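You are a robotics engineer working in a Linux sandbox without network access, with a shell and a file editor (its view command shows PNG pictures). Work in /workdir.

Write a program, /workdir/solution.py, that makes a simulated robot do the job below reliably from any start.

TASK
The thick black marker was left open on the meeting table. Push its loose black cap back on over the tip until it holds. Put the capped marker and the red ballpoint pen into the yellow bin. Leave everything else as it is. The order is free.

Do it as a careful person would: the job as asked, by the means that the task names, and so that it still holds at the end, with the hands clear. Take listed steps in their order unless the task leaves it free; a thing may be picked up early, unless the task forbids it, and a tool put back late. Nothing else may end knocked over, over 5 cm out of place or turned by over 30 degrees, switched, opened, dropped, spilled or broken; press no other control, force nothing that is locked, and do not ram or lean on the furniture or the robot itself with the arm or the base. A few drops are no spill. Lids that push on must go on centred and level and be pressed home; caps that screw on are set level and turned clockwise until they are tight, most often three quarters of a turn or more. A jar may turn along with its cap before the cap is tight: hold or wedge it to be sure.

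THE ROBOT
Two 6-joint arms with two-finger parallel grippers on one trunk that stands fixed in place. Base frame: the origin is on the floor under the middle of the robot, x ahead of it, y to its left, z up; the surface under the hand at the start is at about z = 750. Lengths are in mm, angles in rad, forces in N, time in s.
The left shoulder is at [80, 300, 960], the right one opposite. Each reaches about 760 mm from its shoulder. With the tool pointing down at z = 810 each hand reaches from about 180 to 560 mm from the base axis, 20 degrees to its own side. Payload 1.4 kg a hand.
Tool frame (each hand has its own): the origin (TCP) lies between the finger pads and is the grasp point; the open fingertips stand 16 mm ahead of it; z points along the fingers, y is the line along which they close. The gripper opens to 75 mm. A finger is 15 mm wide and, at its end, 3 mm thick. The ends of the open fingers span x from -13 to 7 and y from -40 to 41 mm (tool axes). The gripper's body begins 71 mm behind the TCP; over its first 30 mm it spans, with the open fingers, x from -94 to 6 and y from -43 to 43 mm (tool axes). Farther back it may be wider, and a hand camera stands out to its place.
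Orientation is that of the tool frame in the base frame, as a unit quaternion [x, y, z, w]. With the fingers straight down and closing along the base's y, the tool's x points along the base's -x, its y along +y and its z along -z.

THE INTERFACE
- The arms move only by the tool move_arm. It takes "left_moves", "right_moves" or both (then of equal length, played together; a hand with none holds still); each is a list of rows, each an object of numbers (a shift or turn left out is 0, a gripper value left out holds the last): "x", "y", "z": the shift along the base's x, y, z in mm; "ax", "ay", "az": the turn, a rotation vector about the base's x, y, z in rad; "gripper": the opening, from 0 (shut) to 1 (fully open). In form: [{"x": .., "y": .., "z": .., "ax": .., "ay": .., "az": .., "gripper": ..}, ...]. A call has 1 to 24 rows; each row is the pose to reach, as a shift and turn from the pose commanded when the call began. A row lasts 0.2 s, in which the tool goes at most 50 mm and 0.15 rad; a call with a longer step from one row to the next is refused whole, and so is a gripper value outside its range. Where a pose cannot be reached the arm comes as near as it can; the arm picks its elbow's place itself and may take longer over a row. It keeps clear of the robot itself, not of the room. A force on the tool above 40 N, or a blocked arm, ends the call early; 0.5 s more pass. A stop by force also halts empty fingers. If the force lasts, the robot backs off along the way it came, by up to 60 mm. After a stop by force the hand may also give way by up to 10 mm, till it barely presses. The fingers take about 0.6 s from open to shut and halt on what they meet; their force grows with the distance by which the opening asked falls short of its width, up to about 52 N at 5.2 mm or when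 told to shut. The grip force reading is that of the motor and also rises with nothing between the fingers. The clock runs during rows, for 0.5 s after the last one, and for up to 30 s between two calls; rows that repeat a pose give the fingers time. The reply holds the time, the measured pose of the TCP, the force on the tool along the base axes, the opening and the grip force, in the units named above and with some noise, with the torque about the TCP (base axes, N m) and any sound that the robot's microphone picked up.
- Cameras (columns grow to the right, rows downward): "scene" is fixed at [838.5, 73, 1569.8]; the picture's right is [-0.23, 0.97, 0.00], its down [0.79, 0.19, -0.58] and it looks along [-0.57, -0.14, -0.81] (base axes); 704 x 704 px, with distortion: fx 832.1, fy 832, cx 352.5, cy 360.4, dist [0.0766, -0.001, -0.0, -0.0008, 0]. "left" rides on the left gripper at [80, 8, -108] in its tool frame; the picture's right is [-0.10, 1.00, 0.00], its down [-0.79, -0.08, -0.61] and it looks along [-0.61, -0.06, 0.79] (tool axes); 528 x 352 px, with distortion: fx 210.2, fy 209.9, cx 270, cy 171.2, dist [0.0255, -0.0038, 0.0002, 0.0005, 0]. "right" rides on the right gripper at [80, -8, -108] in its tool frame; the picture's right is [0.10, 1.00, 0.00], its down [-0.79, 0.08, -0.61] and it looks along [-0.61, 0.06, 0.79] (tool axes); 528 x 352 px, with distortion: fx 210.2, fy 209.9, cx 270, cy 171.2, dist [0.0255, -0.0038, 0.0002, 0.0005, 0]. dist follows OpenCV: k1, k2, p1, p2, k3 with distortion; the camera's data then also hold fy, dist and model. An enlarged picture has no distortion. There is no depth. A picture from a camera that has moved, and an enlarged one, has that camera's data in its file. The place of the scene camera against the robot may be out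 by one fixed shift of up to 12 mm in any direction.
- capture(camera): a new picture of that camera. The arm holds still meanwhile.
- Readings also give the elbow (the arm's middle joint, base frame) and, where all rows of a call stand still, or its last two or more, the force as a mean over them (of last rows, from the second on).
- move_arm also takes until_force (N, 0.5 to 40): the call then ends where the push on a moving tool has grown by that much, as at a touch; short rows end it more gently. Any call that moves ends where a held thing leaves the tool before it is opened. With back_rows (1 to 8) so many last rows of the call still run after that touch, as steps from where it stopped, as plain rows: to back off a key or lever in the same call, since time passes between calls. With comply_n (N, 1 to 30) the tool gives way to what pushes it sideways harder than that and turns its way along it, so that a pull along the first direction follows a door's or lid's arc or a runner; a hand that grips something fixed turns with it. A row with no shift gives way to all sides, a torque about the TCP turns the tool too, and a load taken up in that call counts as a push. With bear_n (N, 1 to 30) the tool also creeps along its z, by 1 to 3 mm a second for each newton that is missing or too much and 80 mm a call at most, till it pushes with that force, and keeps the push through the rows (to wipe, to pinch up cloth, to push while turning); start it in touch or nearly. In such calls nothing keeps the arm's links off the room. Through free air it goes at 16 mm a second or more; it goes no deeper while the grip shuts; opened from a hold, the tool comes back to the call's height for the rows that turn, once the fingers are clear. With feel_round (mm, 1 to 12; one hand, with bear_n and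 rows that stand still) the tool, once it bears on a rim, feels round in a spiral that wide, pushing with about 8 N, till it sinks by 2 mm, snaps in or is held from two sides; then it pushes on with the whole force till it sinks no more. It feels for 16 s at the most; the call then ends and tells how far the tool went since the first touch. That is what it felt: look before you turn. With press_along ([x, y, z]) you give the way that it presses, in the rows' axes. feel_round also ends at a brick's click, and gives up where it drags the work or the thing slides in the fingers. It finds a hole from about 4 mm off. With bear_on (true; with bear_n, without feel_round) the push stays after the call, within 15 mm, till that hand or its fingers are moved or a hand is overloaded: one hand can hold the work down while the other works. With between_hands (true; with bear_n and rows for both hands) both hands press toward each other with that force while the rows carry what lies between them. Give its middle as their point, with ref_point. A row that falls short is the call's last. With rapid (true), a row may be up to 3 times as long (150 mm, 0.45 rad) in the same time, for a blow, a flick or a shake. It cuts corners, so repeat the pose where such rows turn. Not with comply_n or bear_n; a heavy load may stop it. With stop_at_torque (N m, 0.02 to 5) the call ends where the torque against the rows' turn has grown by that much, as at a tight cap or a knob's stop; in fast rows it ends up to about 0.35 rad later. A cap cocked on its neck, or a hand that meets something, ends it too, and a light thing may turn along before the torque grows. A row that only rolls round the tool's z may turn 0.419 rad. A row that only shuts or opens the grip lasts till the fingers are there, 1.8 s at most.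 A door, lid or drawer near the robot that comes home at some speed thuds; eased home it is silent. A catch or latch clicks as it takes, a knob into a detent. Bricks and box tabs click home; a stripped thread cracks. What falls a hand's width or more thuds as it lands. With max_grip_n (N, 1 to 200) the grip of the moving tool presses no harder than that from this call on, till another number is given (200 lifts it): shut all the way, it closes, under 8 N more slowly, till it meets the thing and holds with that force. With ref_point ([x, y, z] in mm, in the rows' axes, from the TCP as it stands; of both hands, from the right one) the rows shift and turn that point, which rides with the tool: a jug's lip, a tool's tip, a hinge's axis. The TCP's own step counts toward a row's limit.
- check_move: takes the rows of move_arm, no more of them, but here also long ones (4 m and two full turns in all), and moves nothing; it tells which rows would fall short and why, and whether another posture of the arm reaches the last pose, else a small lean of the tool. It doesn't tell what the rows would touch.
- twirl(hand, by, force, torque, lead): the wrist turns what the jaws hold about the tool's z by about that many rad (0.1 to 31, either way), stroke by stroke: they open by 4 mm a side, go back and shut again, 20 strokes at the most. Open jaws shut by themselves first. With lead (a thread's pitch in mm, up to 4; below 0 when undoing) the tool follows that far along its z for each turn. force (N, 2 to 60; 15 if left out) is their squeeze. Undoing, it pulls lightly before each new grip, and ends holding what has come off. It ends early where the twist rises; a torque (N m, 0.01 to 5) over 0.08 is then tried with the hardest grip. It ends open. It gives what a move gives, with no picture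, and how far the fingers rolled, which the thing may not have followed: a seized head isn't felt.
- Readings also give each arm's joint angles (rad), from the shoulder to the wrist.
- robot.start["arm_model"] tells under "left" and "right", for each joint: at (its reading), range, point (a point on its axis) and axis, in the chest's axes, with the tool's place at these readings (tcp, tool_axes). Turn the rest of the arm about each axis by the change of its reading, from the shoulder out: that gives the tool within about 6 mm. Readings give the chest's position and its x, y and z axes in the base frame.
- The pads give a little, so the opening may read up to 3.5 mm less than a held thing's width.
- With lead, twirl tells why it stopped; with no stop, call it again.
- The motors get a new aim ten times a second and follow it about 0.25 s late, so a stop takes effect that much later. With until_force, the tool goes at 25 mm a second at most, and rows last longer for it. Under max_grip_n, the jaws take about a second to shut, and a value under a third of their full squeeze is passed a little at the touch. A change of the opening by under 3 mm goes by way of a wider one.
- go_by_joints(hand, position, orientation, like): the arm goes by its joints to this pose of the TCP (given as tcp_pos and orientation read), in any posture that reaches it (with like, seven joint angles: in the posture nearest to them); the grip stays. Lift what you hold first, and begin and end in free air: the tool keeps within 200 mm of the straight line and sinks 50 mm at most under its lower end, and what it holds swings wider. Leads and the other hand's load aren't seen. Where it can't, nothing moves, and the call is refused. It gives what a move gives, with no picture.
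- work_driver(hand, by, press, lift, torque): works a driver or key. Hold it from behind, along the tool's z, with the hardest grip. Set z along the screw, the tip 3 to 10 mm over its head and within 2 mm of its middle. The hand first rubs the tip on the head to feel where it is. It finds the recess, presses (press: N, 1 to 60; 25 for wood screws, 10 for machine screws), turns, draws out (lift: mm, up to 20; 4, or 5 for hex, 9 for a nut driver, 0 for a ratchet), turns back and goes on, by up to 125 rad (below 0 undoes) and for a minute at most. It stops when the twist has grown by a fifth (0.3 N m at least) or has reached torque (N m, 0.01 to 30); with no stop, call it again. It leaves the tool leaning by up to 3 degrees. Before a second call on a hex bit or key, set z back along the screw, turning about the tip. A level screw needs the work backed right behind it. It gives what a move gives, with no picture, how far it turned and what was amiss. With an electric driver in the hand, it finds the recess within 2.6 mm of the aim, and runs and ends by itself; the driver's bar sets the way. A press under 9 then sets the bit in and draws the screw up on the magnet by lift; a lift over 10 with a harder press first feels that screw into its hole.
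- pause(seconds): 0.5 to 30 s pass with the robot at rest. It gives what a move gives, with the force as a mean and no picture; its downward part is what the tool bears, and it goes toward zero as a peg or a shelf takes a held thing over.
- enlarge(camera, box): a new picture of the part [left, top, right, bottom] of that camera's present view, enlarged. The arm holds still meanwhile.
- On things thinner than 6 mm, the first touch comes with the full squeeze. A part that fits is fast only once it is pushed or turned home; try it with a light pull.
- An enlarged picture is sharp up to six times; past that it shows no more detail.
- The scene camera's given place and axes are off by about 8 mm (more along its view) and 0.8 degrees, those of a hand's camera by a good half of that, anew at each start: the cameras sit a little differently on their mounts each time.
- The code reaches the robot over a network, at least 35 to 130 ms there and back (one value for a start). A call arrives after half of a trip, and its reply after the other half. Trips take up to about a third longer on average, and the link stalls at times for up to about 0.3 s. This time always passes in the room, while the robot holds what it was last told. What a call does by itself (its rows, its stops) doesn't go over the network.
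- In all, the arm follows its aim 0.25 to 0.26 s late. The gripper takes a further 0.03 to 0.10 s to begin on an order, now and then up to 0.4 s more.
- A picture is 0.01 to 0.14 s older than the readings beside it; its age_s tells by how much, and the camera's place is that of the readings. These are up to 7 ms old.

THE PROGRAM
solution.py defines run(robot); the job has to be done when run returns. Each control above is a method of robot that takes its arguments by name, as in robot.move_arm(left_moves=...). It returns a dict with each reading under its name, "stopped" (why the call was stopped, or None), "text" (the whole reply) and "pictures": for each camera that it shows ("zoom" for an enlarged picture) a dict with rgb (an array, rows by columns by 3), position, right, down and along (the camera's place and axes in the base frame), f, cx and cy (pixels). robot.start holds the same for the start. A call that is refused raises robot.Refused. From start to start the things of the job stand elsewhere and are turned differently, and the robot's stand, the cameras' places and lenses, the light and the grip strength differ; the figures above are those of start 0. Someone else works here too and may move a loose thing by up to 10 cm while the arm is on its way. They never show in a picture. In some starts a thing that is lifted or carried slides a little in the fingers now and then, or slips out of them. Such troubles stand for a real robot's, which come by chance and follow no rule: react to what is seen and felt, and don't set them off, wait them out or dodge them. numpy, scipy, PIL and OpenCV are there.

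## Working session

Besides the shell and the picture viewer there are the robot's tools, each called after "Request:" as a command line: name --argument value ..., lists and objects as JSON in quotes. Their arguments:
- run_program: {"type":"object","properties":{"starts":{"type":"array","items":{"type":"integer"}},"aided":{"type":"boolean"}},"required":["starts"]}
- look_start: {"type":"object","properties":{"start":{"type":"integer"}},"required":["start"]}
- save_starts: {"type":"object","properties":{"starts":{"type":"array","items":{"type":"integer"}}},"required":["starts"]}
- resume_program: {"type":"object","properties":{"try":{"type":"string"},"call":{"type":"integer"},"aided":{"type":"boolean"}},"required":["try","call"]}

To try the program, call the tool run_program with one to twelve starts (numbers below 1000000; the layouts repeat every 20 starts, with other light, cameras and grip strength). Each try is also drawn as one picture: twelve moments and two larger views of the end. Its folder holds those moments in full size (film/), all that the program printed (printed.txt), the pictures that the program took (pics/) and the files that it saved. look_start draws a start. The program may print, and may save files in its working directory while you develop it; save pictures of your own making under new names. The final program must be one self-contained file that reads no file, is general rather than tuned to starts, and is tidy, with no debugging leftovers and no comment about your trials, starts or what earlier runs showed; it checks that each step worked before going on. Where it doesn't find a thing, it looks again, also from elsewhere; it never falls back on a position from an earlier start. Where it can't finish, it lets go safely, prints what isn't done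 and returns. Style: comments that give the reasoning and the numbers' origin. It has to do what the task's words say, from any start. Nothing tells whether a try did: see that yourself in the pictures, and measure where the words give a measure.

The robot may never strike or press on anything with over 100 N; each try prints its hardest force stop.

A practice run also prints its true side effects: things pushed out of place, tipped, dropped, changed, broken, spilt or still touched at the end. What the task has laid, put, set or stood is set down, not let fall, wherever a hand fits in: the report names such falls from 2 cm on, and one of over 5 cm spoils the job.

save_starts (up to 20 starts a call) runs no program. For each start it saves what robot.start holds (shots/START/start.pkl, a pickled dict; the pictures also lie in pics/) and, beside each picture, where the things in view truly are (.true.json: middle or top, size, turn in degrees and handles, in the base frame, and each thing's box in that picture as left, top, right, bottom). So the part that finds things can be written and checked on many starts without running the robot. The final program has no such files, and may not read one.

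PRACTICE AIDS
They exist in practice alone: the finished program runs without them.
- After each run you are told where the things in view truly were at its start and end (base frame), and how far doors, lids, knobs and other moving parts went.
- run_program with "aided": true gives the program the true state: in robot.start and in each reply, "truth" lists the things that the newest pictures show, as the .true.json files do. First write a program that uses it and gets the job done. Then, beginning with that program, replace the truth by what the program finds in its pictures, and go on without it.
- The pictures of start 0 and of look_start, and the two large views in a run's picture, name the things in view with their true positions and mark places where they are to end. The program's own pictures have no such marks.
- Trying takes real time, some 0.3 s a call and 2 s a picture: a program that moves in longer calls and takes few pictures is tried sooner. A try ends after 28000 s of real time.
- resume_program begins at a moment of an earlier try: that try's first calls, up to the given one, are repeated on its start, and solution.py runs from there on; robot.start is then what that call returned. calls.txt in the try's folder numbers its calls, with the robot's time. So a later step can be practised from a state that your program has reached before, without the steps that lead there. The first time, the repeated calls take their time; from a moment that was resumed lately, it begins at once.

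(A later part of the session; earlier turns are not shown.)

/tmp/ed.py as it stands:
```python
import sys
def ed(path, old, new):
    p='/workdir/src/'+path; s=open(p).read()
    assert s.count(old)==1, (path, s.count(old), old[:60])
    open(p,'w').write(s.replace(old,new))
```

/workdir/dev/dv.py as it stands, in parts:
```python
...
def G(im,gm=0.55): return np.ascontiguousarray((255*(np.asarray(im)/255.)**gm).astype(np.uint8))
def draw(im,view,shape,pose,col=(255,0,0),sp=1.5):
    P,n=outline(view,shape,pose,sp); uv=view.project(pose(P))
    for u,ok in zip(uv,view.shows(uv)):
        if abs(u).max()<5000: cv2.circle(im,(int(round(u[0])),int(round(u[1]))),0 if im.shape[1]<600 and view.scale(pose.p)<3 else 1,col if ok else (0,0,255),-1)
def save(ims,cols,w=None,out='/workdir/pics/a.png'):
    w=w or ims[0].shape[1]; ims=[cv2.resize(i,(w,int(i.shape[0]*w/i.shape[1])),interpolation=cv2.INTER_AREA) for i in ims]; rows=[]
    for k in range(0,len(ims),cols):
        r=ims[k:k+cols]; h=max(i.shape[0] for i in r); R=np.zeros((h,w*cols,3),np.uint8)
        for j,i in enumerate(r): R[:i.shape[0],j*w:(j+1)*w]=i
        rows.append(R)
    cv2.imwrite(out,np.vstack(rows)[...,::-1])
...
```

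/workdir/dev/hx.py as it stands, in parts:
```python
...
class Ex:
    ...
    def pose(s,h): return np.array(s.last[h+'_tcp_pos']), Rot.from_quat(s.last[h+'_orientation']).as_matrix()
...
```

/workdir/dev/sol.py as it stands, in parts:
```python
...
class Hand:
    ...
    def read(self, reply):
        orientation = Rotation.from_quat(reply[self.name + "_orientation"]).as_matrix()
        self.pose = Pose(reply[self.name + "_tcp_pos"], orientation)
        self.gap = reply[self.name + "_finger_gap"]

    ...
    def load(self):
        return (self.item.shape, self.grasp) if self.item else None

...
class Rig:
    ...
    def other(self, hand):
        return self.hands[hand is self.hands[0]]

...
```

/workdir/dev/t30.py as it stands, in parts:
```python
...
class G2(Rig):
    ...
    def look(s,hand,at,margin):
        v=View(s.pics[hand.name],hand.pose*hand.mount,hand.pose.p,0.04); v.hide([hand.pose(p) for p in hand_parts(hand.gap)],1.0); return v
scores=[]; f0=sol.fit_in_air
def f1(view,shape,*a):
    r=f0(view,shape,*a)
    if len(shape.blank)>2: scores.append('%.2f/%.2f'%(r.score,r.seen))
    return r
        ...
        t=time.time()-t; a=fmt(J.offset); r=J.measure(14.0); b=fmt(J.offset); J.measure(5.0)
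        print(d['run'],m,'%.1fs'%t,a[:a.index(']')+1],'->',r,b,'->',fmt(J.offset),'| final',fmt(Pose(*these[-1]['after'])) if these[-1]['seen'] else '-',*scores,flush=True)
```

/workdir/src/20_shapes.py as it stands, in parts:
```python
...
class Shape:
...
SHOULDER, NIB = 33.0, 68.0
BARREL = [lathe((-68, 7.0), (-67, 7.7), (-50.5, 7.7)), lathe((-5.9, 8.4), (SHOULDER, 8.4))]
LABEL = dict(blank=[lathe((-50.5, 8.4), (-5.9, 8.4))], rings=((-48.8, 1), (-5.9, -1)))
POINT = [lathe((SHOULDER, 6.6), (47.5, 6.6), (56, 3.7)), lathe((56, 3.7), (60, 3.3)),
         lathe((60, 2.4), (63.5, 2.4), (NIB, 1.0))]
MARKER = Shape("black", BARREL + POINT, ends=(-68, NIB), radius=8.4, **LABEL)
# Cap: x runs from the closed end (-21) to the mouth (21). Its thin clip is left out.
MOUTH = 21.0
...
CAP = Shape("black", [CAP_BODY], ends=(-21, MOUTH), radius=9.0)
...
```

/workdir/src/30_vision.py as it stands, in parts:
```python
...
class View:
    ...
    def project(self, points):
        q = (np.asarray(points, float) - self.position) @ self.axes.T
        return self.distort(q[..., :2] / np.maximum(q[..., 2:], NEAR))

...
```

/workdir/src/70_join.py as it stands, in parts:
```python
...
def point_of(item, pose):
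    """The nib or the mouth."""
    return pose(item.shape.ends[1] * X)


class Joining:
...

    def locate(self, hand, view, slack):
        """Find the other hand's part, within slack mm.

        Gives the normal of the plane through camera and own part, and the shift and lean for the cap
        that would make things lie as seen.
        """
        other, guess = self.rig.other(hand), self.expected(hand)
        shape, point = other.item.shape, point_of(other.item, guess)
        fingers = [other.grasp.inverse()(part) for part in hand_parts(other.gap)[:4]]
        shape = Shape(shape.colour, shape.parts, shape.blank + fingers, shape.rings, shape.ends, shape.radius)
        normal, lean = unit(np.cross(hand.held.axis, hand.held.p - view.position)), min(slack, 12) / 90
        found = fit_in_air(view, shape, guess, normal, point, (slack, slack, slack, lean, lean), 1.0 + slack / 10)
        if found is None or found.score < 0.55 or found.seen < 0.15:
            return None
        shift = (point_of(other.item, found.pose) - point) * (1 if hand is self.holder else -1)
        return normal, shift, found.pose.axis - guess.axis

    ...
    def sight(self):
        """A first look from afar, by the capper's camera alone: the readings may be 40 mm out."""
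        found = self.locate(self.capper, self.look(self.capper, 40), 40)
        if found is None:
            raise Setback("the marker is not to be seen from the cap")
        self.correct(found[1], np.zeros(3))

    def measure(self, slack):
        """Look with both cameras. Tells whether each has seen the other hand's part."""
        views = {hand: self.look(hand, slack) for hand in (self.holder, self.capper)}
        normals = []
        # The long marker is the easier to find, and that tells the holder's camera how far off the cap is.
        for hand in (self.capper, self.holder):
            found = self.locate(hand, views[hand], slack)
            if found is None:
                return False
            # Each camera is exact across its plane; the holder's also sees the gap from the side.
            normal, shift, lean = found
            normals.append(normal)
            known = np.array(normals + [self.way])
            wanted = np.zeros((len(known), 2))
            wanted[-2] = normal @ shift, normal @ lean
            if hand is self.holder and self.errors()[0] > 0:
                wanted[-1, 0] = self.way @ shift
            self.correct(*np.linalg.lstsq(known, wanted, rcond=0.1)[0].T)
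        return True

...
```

```bash
cd /workdir/dev && cat > /tmp/e5.py <<'EOF'
import sys; sys.path.insert(0,'/tmp')
from ed import ed
ed('20_shapes.py','''# Cap: x runs''','''MARKER_FRONT = Shape("black", BARREL[1:] + POINT, LABEL["blank"], ends=(0, NIB), radius=8.4)
# Cap: x runs''')
ed('70_join.py','''    def locate(self, hand, view, slack):
        """Find the other hand's part, within slack mm.''','''    def locate(self, hand, view, shape, slack):
        """Find the other hand's part, of this shape, within slack mm.''')
ed('70_join.py','''        shape, point = other.item.shape, point_of(other.item, guess)
''','''        point = point_of(other.item, guess)
''')
ed('70_join.py','''self.look(self.capper, 40), 40)''','''self.look(self.capper, 40), MARKER_FRONT, 40)''')
ed('70_join.py','''        for hand in (self.capper, self.holder):
            found = self.locate(hand, views[hand], slack)''','''        for hand, shape in ((self.capper, MARKER), (self.holder, CAP)):
            found = self.locate(hand, views[hand], shape, slack)''')
EOF
python3 /tmp/e5.py && bash build.sh && python3 - <<'EOF'
s=open('t30.py').read()
s=s.replace("scores.append('%.2f/%.2f'%(r.score,r.seen))","scores.append('%.2f/%.2f'%(r.score,r.seen)); last[shape.ends]=(view,shape,r)").replace("scores=[];","scores=[]; last={}; ims=[];")
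s=s.replace("*scores,flush=True)","""*scores,flush=True)
        v,S,r=last[CAP.ends]; im=G(v.rgb); draw(im,v,S,r.pose,sp=1.5); c=np.clip(v.project(r.pose(MOUTH*X)),[70,70],[458,280]).astype(int); im=cv2.resize(im[c[1]-70:c[1]+40,c[0]-70:c[0]+70],None,fx=3,fy=3,interpolation=cv2.INTER_CUBIC); cv2.putText(im,'%s %d %.2f'%(d['run'],m,r.score),(3,14),0,.5,(255,255,0)); ims.append(im)
pickle.dump(ims,open('/tmp/ims%s.pkl'%sys.argv[1],'wb'))""").replace("len(shape.blank)>2","len(shape.blank)>3")
open('t30.py','w').write(s)
EOF
(OMP_NUM_THREADS=1 python3 t30.py 0 > /tmp/a0 &  OMP_NUM_THREADS=1 python3 t30.py 1 > /tmp/a1; wait); sort /tmp/a0 /tmp/a1 | tr -s ' '; python3 -c "
from dv import *
save((pickle.load(open('/tmp/ims0.pkl','rb'))+pickle.load(open('/tmp/ims1.pkl','rb')))[:24],5,360)"
```

```text
011_start10 1 1.0s [-9.7 13.8 21.2] -> True [-10. 11.8 25.2] [9.2 4.3] -> [-7. 11. 23.4] [9.7 4.2] | final [-6.5 11.8 21.9] [9.9 4. ] 1.00/1.00 0.96/0.61 0.87/1.00 0.96/0.61 0.86/1.00
011_start3 1 0.2s [10.4 7.9 37.4] -> True [-7.3 9.3 24.9] [-3.5 -5.5] -> [-7.2 14. 24.7] [-3.6 -7.9] | final [ 8.1 7.7 10.6] [ 0.2 -4.4] 0.97/0.96 0.91/0.42 0.58/0.48 0.75/0.41 0.55/0.50
011_start4 1 1.1s [-16.4 0.7 3.7] -> True [-17.7 -1.4 4.8] [2.2 5.2] -> [-16.6 -2.3 3.9] [2.3 5.1] | final [-17.1 -0.8 2.7] [2.2 5.9] 1.00/1.00 0.93/0.56 0.90/0.55 0.93/0.56 0.91/0.54
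011_start7 1 0.8s [-2.4 20.9 -7.2] -> True [-5.2 19.5 -4.8] [3.2 1.4] -> [-4.3 19.7 -4.5] [3.1 0.9] | final [-6.4 17.7 -2.3] [2.6 0.4] 1.00/0.98 1.00/0.48 0.88/1.00 1.00/0.47 0.89/1.00
015_start1 1 0.7s [-10.1 -0.9 -1.3] -> True [-11.7 -1.9 -0.1] [3.6 1.8] -> [-10.9 -1.5 0. ] [3.5 1.6] | final [-10.5 -2.2 1.5] [3.5 1.4] 1.00/1.00 0.96/0.53 0.79/0.87 0.96/0.53 0.82/0.86
015_start10 1 0.5s [-8.7 13.8 21.5] -> True [-7.1 12.9 21. ] [-4.5 2. ] -> [-6.9 12.2 20.9] [-4.6 1.9] | final [-8.9 11.3 23.5] [8.2 3.3] 1.00/1.00 0.96/0.61 0.83/1.00 0.81/0.63 0.85/0.99
015_start12 1 0.7s [-10.7 9.1 0.7] -> True [-13.6 9.5 4.8] [6.5 0.4] -> [-12.7 9.2 4.7] [6.2 0.4] | final [-12.7 7.6 4.4] [6.1 1.1] 1.00/1.00 0.74/0.77 0.89/0.88 0.99/0.51 0.89/0.88
015_start13 1 0.6s [-5.5 15.4 29.9] -> True [-4.5 15.4 30.9] [4.8 0.7] -> [-3.6 16.3 31.2] [5. 0.4] | final - 0.99/1.00 0.95/0.60 0.76/1.00 0.96/0.60 0.75/1.00
015_start14 1 0.8s [-12.3 -2.2 8.8] -> True [-10.3 -1.7 7.3] [2. 1.4] -> [-10.1 -1.8 7.2] [2. 1.3] | final [-8.5 -0.5 8.5] [1.9 1. ] 1.00/1.00 0.94/0.60 0.98/0.78 0.94/0.60 0.98/0.77
015_start15 1 0.7s [-8.6 7.8 -6.4] -> True [-10.2 7.1 -5.7] [4.6 1.2] -> [-8.1 6.5 -5.1] [4.2 1.2] | final [-10.4 6.5 -4.9] [4.2 1.6] 0.99/1.00 0.89/0.54 0.85/1.00 0.99/0.48 0.84/1.00
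015_start16 1 1.0s [-10. 4.1 -5.9] -> True [-11.7 3.5 -4.6] [5.6 0.4] -> [-10.9 2.5 -4.4] [5.5 0.7] | final [-12.5 3. -2.8] [5.4 0.8] 1.00/1.00 0.99/0.48 0.91/0.96 0.99/0.49 0.91/0.96
015_start17 1 0.6s [-0. 32. 3.5] -> True [-8.7 26.6 9.8] [2.5 5.3] -> [-6.9 26.8 9.8] [3. 4.8] | final - 1.00/1.00 0.97/0.52 0.70/0.99 0.97/0.53 0.70/0.97
015_start17 2 1.2s [-8.3 30.5 3.3] -> True [-12.5 28.3 5.6] [-5.1 -1.3] -> [-12.5 28.5 6.8] [-3.9 -0.9] | final - 1.00/1.00 1.00/0.47 0.79/0.94 0.81/0.58 0.77/0.93
015_start17 3 1.4s [-19.1 31.1 0.9] -> True [-10.9 28.9 0.7] [2.2 2.4] -> [-11.9 28.5 0.4] [2.4 2.3] | final - 0.96/0.98 1.00/0.43 0.70/1.00 1.00/0.43 0.70/1.00
015_start17 4 0.8s [ 0.4 38.8 -2.2] -> True [-6.7 34.6 2.7] [1.6 5. ] -> [-5.2 33.9 3. ] [1.5 4.3] | final - 1.00/0.99 1.00/0.47 0.76/1.00 1.00/0.47 0.76/1.00
015_start17 5 0.7s [-1.2 30.2 4.2] -> True [-7.4 27. 9. ] [2.1 2.3] -> [-6.2 27.7 9.4] [2.5 2. ] | final [-1.8 31.9 4.8] [-15.9 -8.1] 1.00/1.00 0.93/0.60 0.71/1.00 0.93/0.59 0.71/1.00
015_start17 6 0.8s [10.7 38.5 -1.6] -> True [ 3.8 37.5 -1.4] [-14.6 -5. ] -> [ 4.4 40.2 -1.2] [-16.5 -4.9] | final - 1.00/0.99 1.00/0.49 0.90/1.00 0.82/0.59 0.87/1.00
015_start17 7 0.5s [ 1.7 38.2 -3.8] -> True [-2.2 40.5 -2.4] [-3.9 1.4] -> [-1.4 36. -2.7] [-3.8 1. ] | final [-2.6 36.9 -3.7] [-4. -0.8] 1.00/0.98 0.85/0.59 0.92/1.00 1.00/0.48 0.91/1.00
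015_start18 1 0.5s [-2.8 25.4 2.9] -> True [-8.2 23.1 9. ] [3. 3.1] -> [-7.4 21.3 8.2] [2.9 2. ] | final - 1.00/1.00 0.69/0.81 0.91/1.00 0.97/0.49 0.90/1.00
015_start19 1 0.6s [-0.1 29.4 -4.1] -> True [-8.3 26.8 1.9] [6.5 5. ] -> [-6.4 25.9 2.1] [6.4 4.3] | final - 1.00/1.00 0.86/0.56 0.84/1.00 0.99/0.49 0.84/1.00
015_start19 2 0.6s [-3.5 25.5 -2.4] -> True [-9.4 23.5 2.8] [5.5 3.8] -> [-8.6 23. 2.8] [5.6 3.2] | final - 1.00/1.00 0.87/0.56 0.89/1.00 1.00/0.48 0.88/1.00
015_start3 1 0.8s [ -5.2 -14.6 4.2] -> True [ -8.8 -15.9 5.1] [5.2 2.8] -> [ -6.4 -18.5 6.6] [4.2 4.2] | final [ -3.4 -17.4 1.9] [0.1 7.1] 1.00/1.00 0.96/0.61 0.79/1.00 0.96/0.61 0.76/1.00
```

View /workdir/pics/a.png

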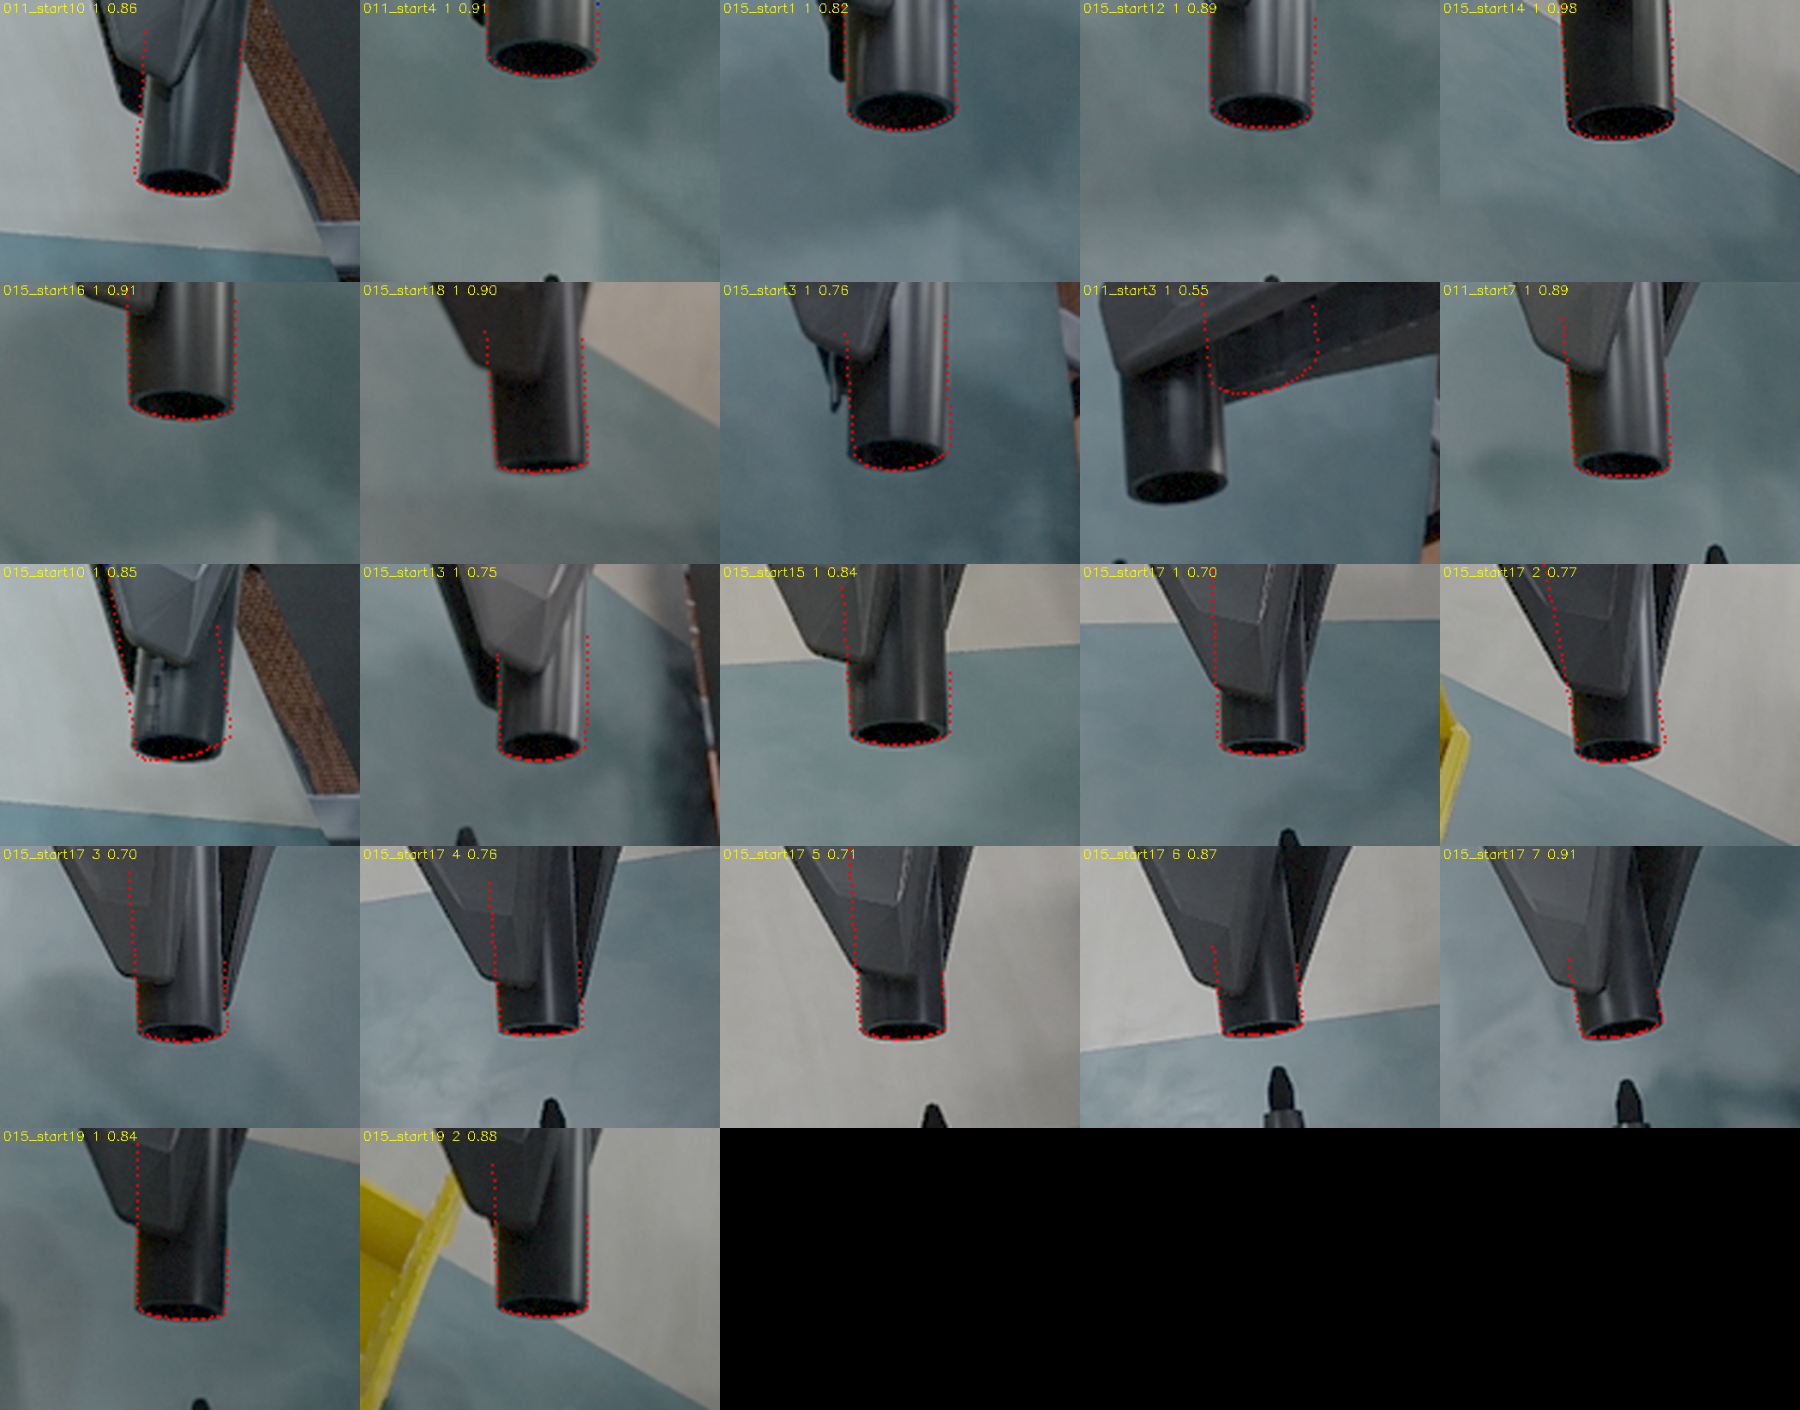

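```bash
cd /workdir && wc -l src/*.py && cat src/10_geometry.py src/20_shapes.py
```

```text
  133 src/10_geometry.py
   73 src/20_shapes.py
  266 src/30_vision.py
  167 src/35_search.py
  112 src/40_arms.py
  270 src/50_rig.py
  210 src/60_plans.py
  161 src/70_join.py
  359 src/80_job.py
 1751 total
import collections
import itertools

import cv2
import numpy as np
from scipy.spatial.distance import cdist
from scipy.spatial.transform import Rotation

X, Y, Z = np.eye(3)
rad = np.radians
TABLE = 750.0  # height of the table top, as given


# ---------------------------------------------------------------- geometry

def unit(v):
    v = np.asarray(v, float)
    return v / np.maximum(np.linalg.norm(v, axis=-1, keepdims=True), 1e-9)


def turn(w):
    """The rotation matrix of a rotation vector, or a stack of them."""
    w = np.asarray(w, float)
    if w.ndim == 1:
        return cv2.Rodrigues(w.reshape(3, 1))[0]
    return Rotation.from_rotvec(w.reshape(-1, 3)).as_matrix().reshape(w.shape + (3,))


def turn_about(axis, angle):
    return turn(np.asarray(angle, float)[..., None] * axis)


def rotate(R, v):
    return (R @ np.asarray(v, float)[..., None])[..., 0]


def turn_vector(R):
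    return Rotation.from_matrix(R).as_rotvec()


def turn_onto(a, b):
    """The smallest rotation that takes direction a onto direction b."""
    return turn(unit(np.cross(a, b)) * np.arctan2(np.linalg.norm(np.cross(a, b)), np.dot(a, b)))


def level(heading):
    return np.stack([np.cos(heading), np.sin(heading), 0.0 * heading], -1)


def heading_of(v):
    return np.arctan2(v[..., 1], v[..., 0])


def wrap(angle):
    return (angle + np.pi) % (2 * np.pi) - np.pi


def across(v, axis):
    """The part of v that is square to the unit vector axis."""
    return v - axis * np.dot(v, axis)


def lattice(*axes):
    return np.array(list(itertools.product(*axes)), float)


def box(xs, ys, zs):
    return lattice(xs, ys, zs)


def span(half, step):
    n = int(round(half / step))
    return np.arange(-n, n + 1) * step


class Pose:
    """A rigid placement, or a stack of them. Calling it maps points; a * b chains two."""

    def __init__(self, p=(0, 0, 0), R=None):
        self.p = np.array(p, float)
        self.R = np.eye(3) if R is None else np.array(R, float)
        if self.p.ndim > 1 or self.R.ndim > 2:
            stack = np.broadcast_shapes(self.p.shape[:-1], self.R.shape[:-2])
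            self.p, self.R = np.broadcast_to(self.p, stack + (3,)), np.broadcast_to(self.R, stack + (3, 3))

    def __call__(self, points):
        points = np.asarray(points, float)
        return points @ self.R.swapaxes(-1, -2) + (self.p[..., None, :] if points.ndim > 1 else self.p)

    def __mul__(self, other):
        return Pose(self.p + rotate(self.R, other.p), self.R @ other.R)

    def __getitem__(self, index):
        return Pose(self.p[index], self.R[index])

    def inverse(self):
        back = self.R.swapaxes(-1, -2)
        return Pose(-rotate(back, self.p), back)

    def shifted(self, d):
        return Pose(self.p + d, self.R)

    def turned(self, R, about):
        return Pose(about + rotate(R, self.p - about), R @ self.R)

    def toward(self, other, share):
        w = turn_vector(other.R @ self.R.T)
        return Pose(self.p + share * (other.p - self.p), turn(share * w) @ self.R)

    def off(self, other):
        """Distance (mm) and angle (rad) to another pose."""
        return np.linalg.norm(other.p - self.p), np.linalg.norm(turn_vector(other.R @ self.R.T))

    @property
    def axis(self):
        """Pens, marker and cap have their length along their own x."""
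        return self.R[..., 0]


def pose_along(p, axis, side):
    """A pose with its x along axis and its y as near to side as can be."""
    x = unit(axis)
    y = unit(across(np.asarray(side, float), x))
    return Pose(p, np.column_stack([x, y, np.cross(x, y)]))


def stack(poses):
    return Pose([pose.p for pose in poses], [pose.R for pose in poses])


def angle_about(axis, a, b):
    """The angle from a to b, seen along axis."""
    return np.arctan2(np.cross(a, b) @ axis, (a * b).sum(-1) - (a @ axis) * (b @ axis))


# ---------------------------------------------------------------- shapes
# Sizes (mm) are measured in enlarged pictures. Each shape is a list of convex parts.

def lathe(*profile):
    """The corners of a round convex part along x, from (x, radius) pairs."""
    a = np.arange(24) * np.pi / 12
    return np.vstack([np.column_stack([np.full(24, x), r * np.cos(a), r * np.sin(a)]) for x, r in profile])


class Shape:
    def __init__(self, colour, parts, blank=(), rings=(), ends=(0, 0), radius=0.0):
        self.colour = colour  # what sets it off from the table
        self.parts = list(parts)
        self.blank = list(blank)  # parts whose own outline cannot be relied on
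        self.rings = rings  # (x, way to the bright side) of the label's borders
        self.ends, self.radius = ends, radius


# Marker: x runs from the butt (-68) to the nib (68); the barrel ends in a shoulder at x = 33.
SHOULDER, NIB = 33.0, 68.0
BARREL = [lathe((-68, 7.0), (-67, 7.7), (-50.5, 7.7)), lathe((-5.9, 8.4), (SHOULDER, 8.4))]
LABEL = dict(blank=[lathe((-50.5, 8.4), (-5.9, 8.4))], rings=((-48.8, 1), (-5.9, -1)))
POINT = [lathe((SHOULDER, 6.6), (47.5, 6.6), (56, 3.7)), lathe((56, 3.7), (60, 3.3)),
         lathe((60, 2.4), (63.5, 2.4), (NIB, 1.0))]
MARKER = Shape("black", BARREL + POINT, ends=(-68, NIB), radius=8.4, **LABEL)
MARKER_FRONT = Shape("black", BARREL[1:] + POINT, LABEL["blank"], ends=(0, NIB), radius=8.4)
# Cap: x runs from the closed end (-21) to the mouth (21). Its thin clip is left out.
MOUTH = 21.0
CAP_BODY = lathe((-21, 7.6), (-19, 8.5), (-16, 9), (MOUTH, 9))
CAP = Shape("black", [CAP_BODY], ends=(-21, MOUTH), radius=9.0)
# Standing, it often mirrors the lamp in its flat top, and then the dark part ends at that disc.
SHINY_CAP = Shape("black", [lathe((-19.5, 8.5), (-16, 9), (MOUTH, 9))], blank=[lathe((-21.5, 9.3), (-19, 9.3))],
                  rings=((-20.3, -1),), ends=CAP.ends, radius=9.0)
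# Seated, the cap's mouth rests on the shoulder.
CAPPED = Shape("black", BARREL + [CAP_BODY * [-1, 1, 1] + (SHOULDER + MOUTH) * X],
               ends=(-68, SHOULDER + 2 * MOUTH), radius=8.4, **LABEL)
# Pen: x runs from the button to the tip.
PEN = Shape("red", [lathe((-65, 4.6), (13, 5.0), (47, 5.2), (65, 1.8)), lathe((-74, 2.8), (-65, 2.8))],
            ends=(-74, 65), radius=5.0)
# Bin: x runs toward its low front, z up from the table.
BIN_FLOOR = 6.0
BIN = Shape("yellow", [
    np.vstack([box((-101, 90), (-74, 74), (0,)), box((-101, 79), (-76, 76), (97,)), box((116,), (-76, 76), (47,))]),
    box((-107, 79), (-80, 80), (97, 110)), box((-120, -107), (-78, 78), (107, 110)),
    np.vstack([box((79,), (-80, 80), (97, 110)), box((120,), (-80, 80), (47, 53))])])
# Its walls, each with the way that its outside faces.
BIN_WALLS = [(-X, box((-107, -101), (-80, 80), (0, 110))),
             (X, np.vstack([box((88,), (-80, 80), (0,)), box((118,), (-80, 80), (47, 53))]))]
BIN_WALLS += [(side * Y, np.array([[x, side * y, z] for y in (74, 80) for x, z in (
    (-107, 0), (-107, 110), (79, 110), (120, 53), (90, 0))])) for side in (-1, 1)]

# The hand, in tool axes. A finger's y is counted outward from its pad.
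FINGER_EDGE = np.array([[4.8, 16.1, -29.9], [5.1, 7.8, -10.4], [5.3, 3.0, 15.8], [5.9, 1.8, 16.0],
                        [4.5, 0, 16.9], [-8.1, 0, 15.8], [-31.8, 0, -18.6]])  # as its own camera sees it
FINGER = [np.vstack([FINGER_EDGE[1:6], [[-9, 3, 16], [5, 0, -10.4], [-26, 0, -10.4], [-26, 4, -10.4]]]),
          np.array([[5, 0, -10.4], [5.1, 7.8, -10.4], [-26, 0, -10.4], [-26, 4, -10.4], [5, 0, -71],
                    [5, 30, -60], [5, 30, -71], [-70, 0, -50], [-94, 0, -62], [-94, 12, -71]])]
PAD = np.array([-2.0, 0, 8])  # where the pads hold a lying thing
TIP_CORNERS = box((-9, 5), (0,), (16,))
PALM = [box((-94, 7), (-46, 46), (-92, -62)), box((-100, -12), (-34, 34), (-230, -92))]
CAMERA_AT = {"left": np.array([80, 8, -108.0]), "right": np.array([80, -8, -108.0])}
CAMERA_AXES = {"left": [[-0.0978, 0.9952, 0], [-0.7870, -0.0773, -0.6121], [-0.6092, -0.0599, 0.7908]],
               "right": [[0.0978, 0.9952, 0], [-0.7870, 0.0773, -0.6121], [-0.6092, 0.0599, 0.7908]]}


def finger_points(points, gap, side):
    return (points + Y * gap / 2) * [1, side, 1]


def hand_parts(gap):
    return [finger_points(part, gap, side) for part in FINGER for side in (-1, 1)] + PALM
```

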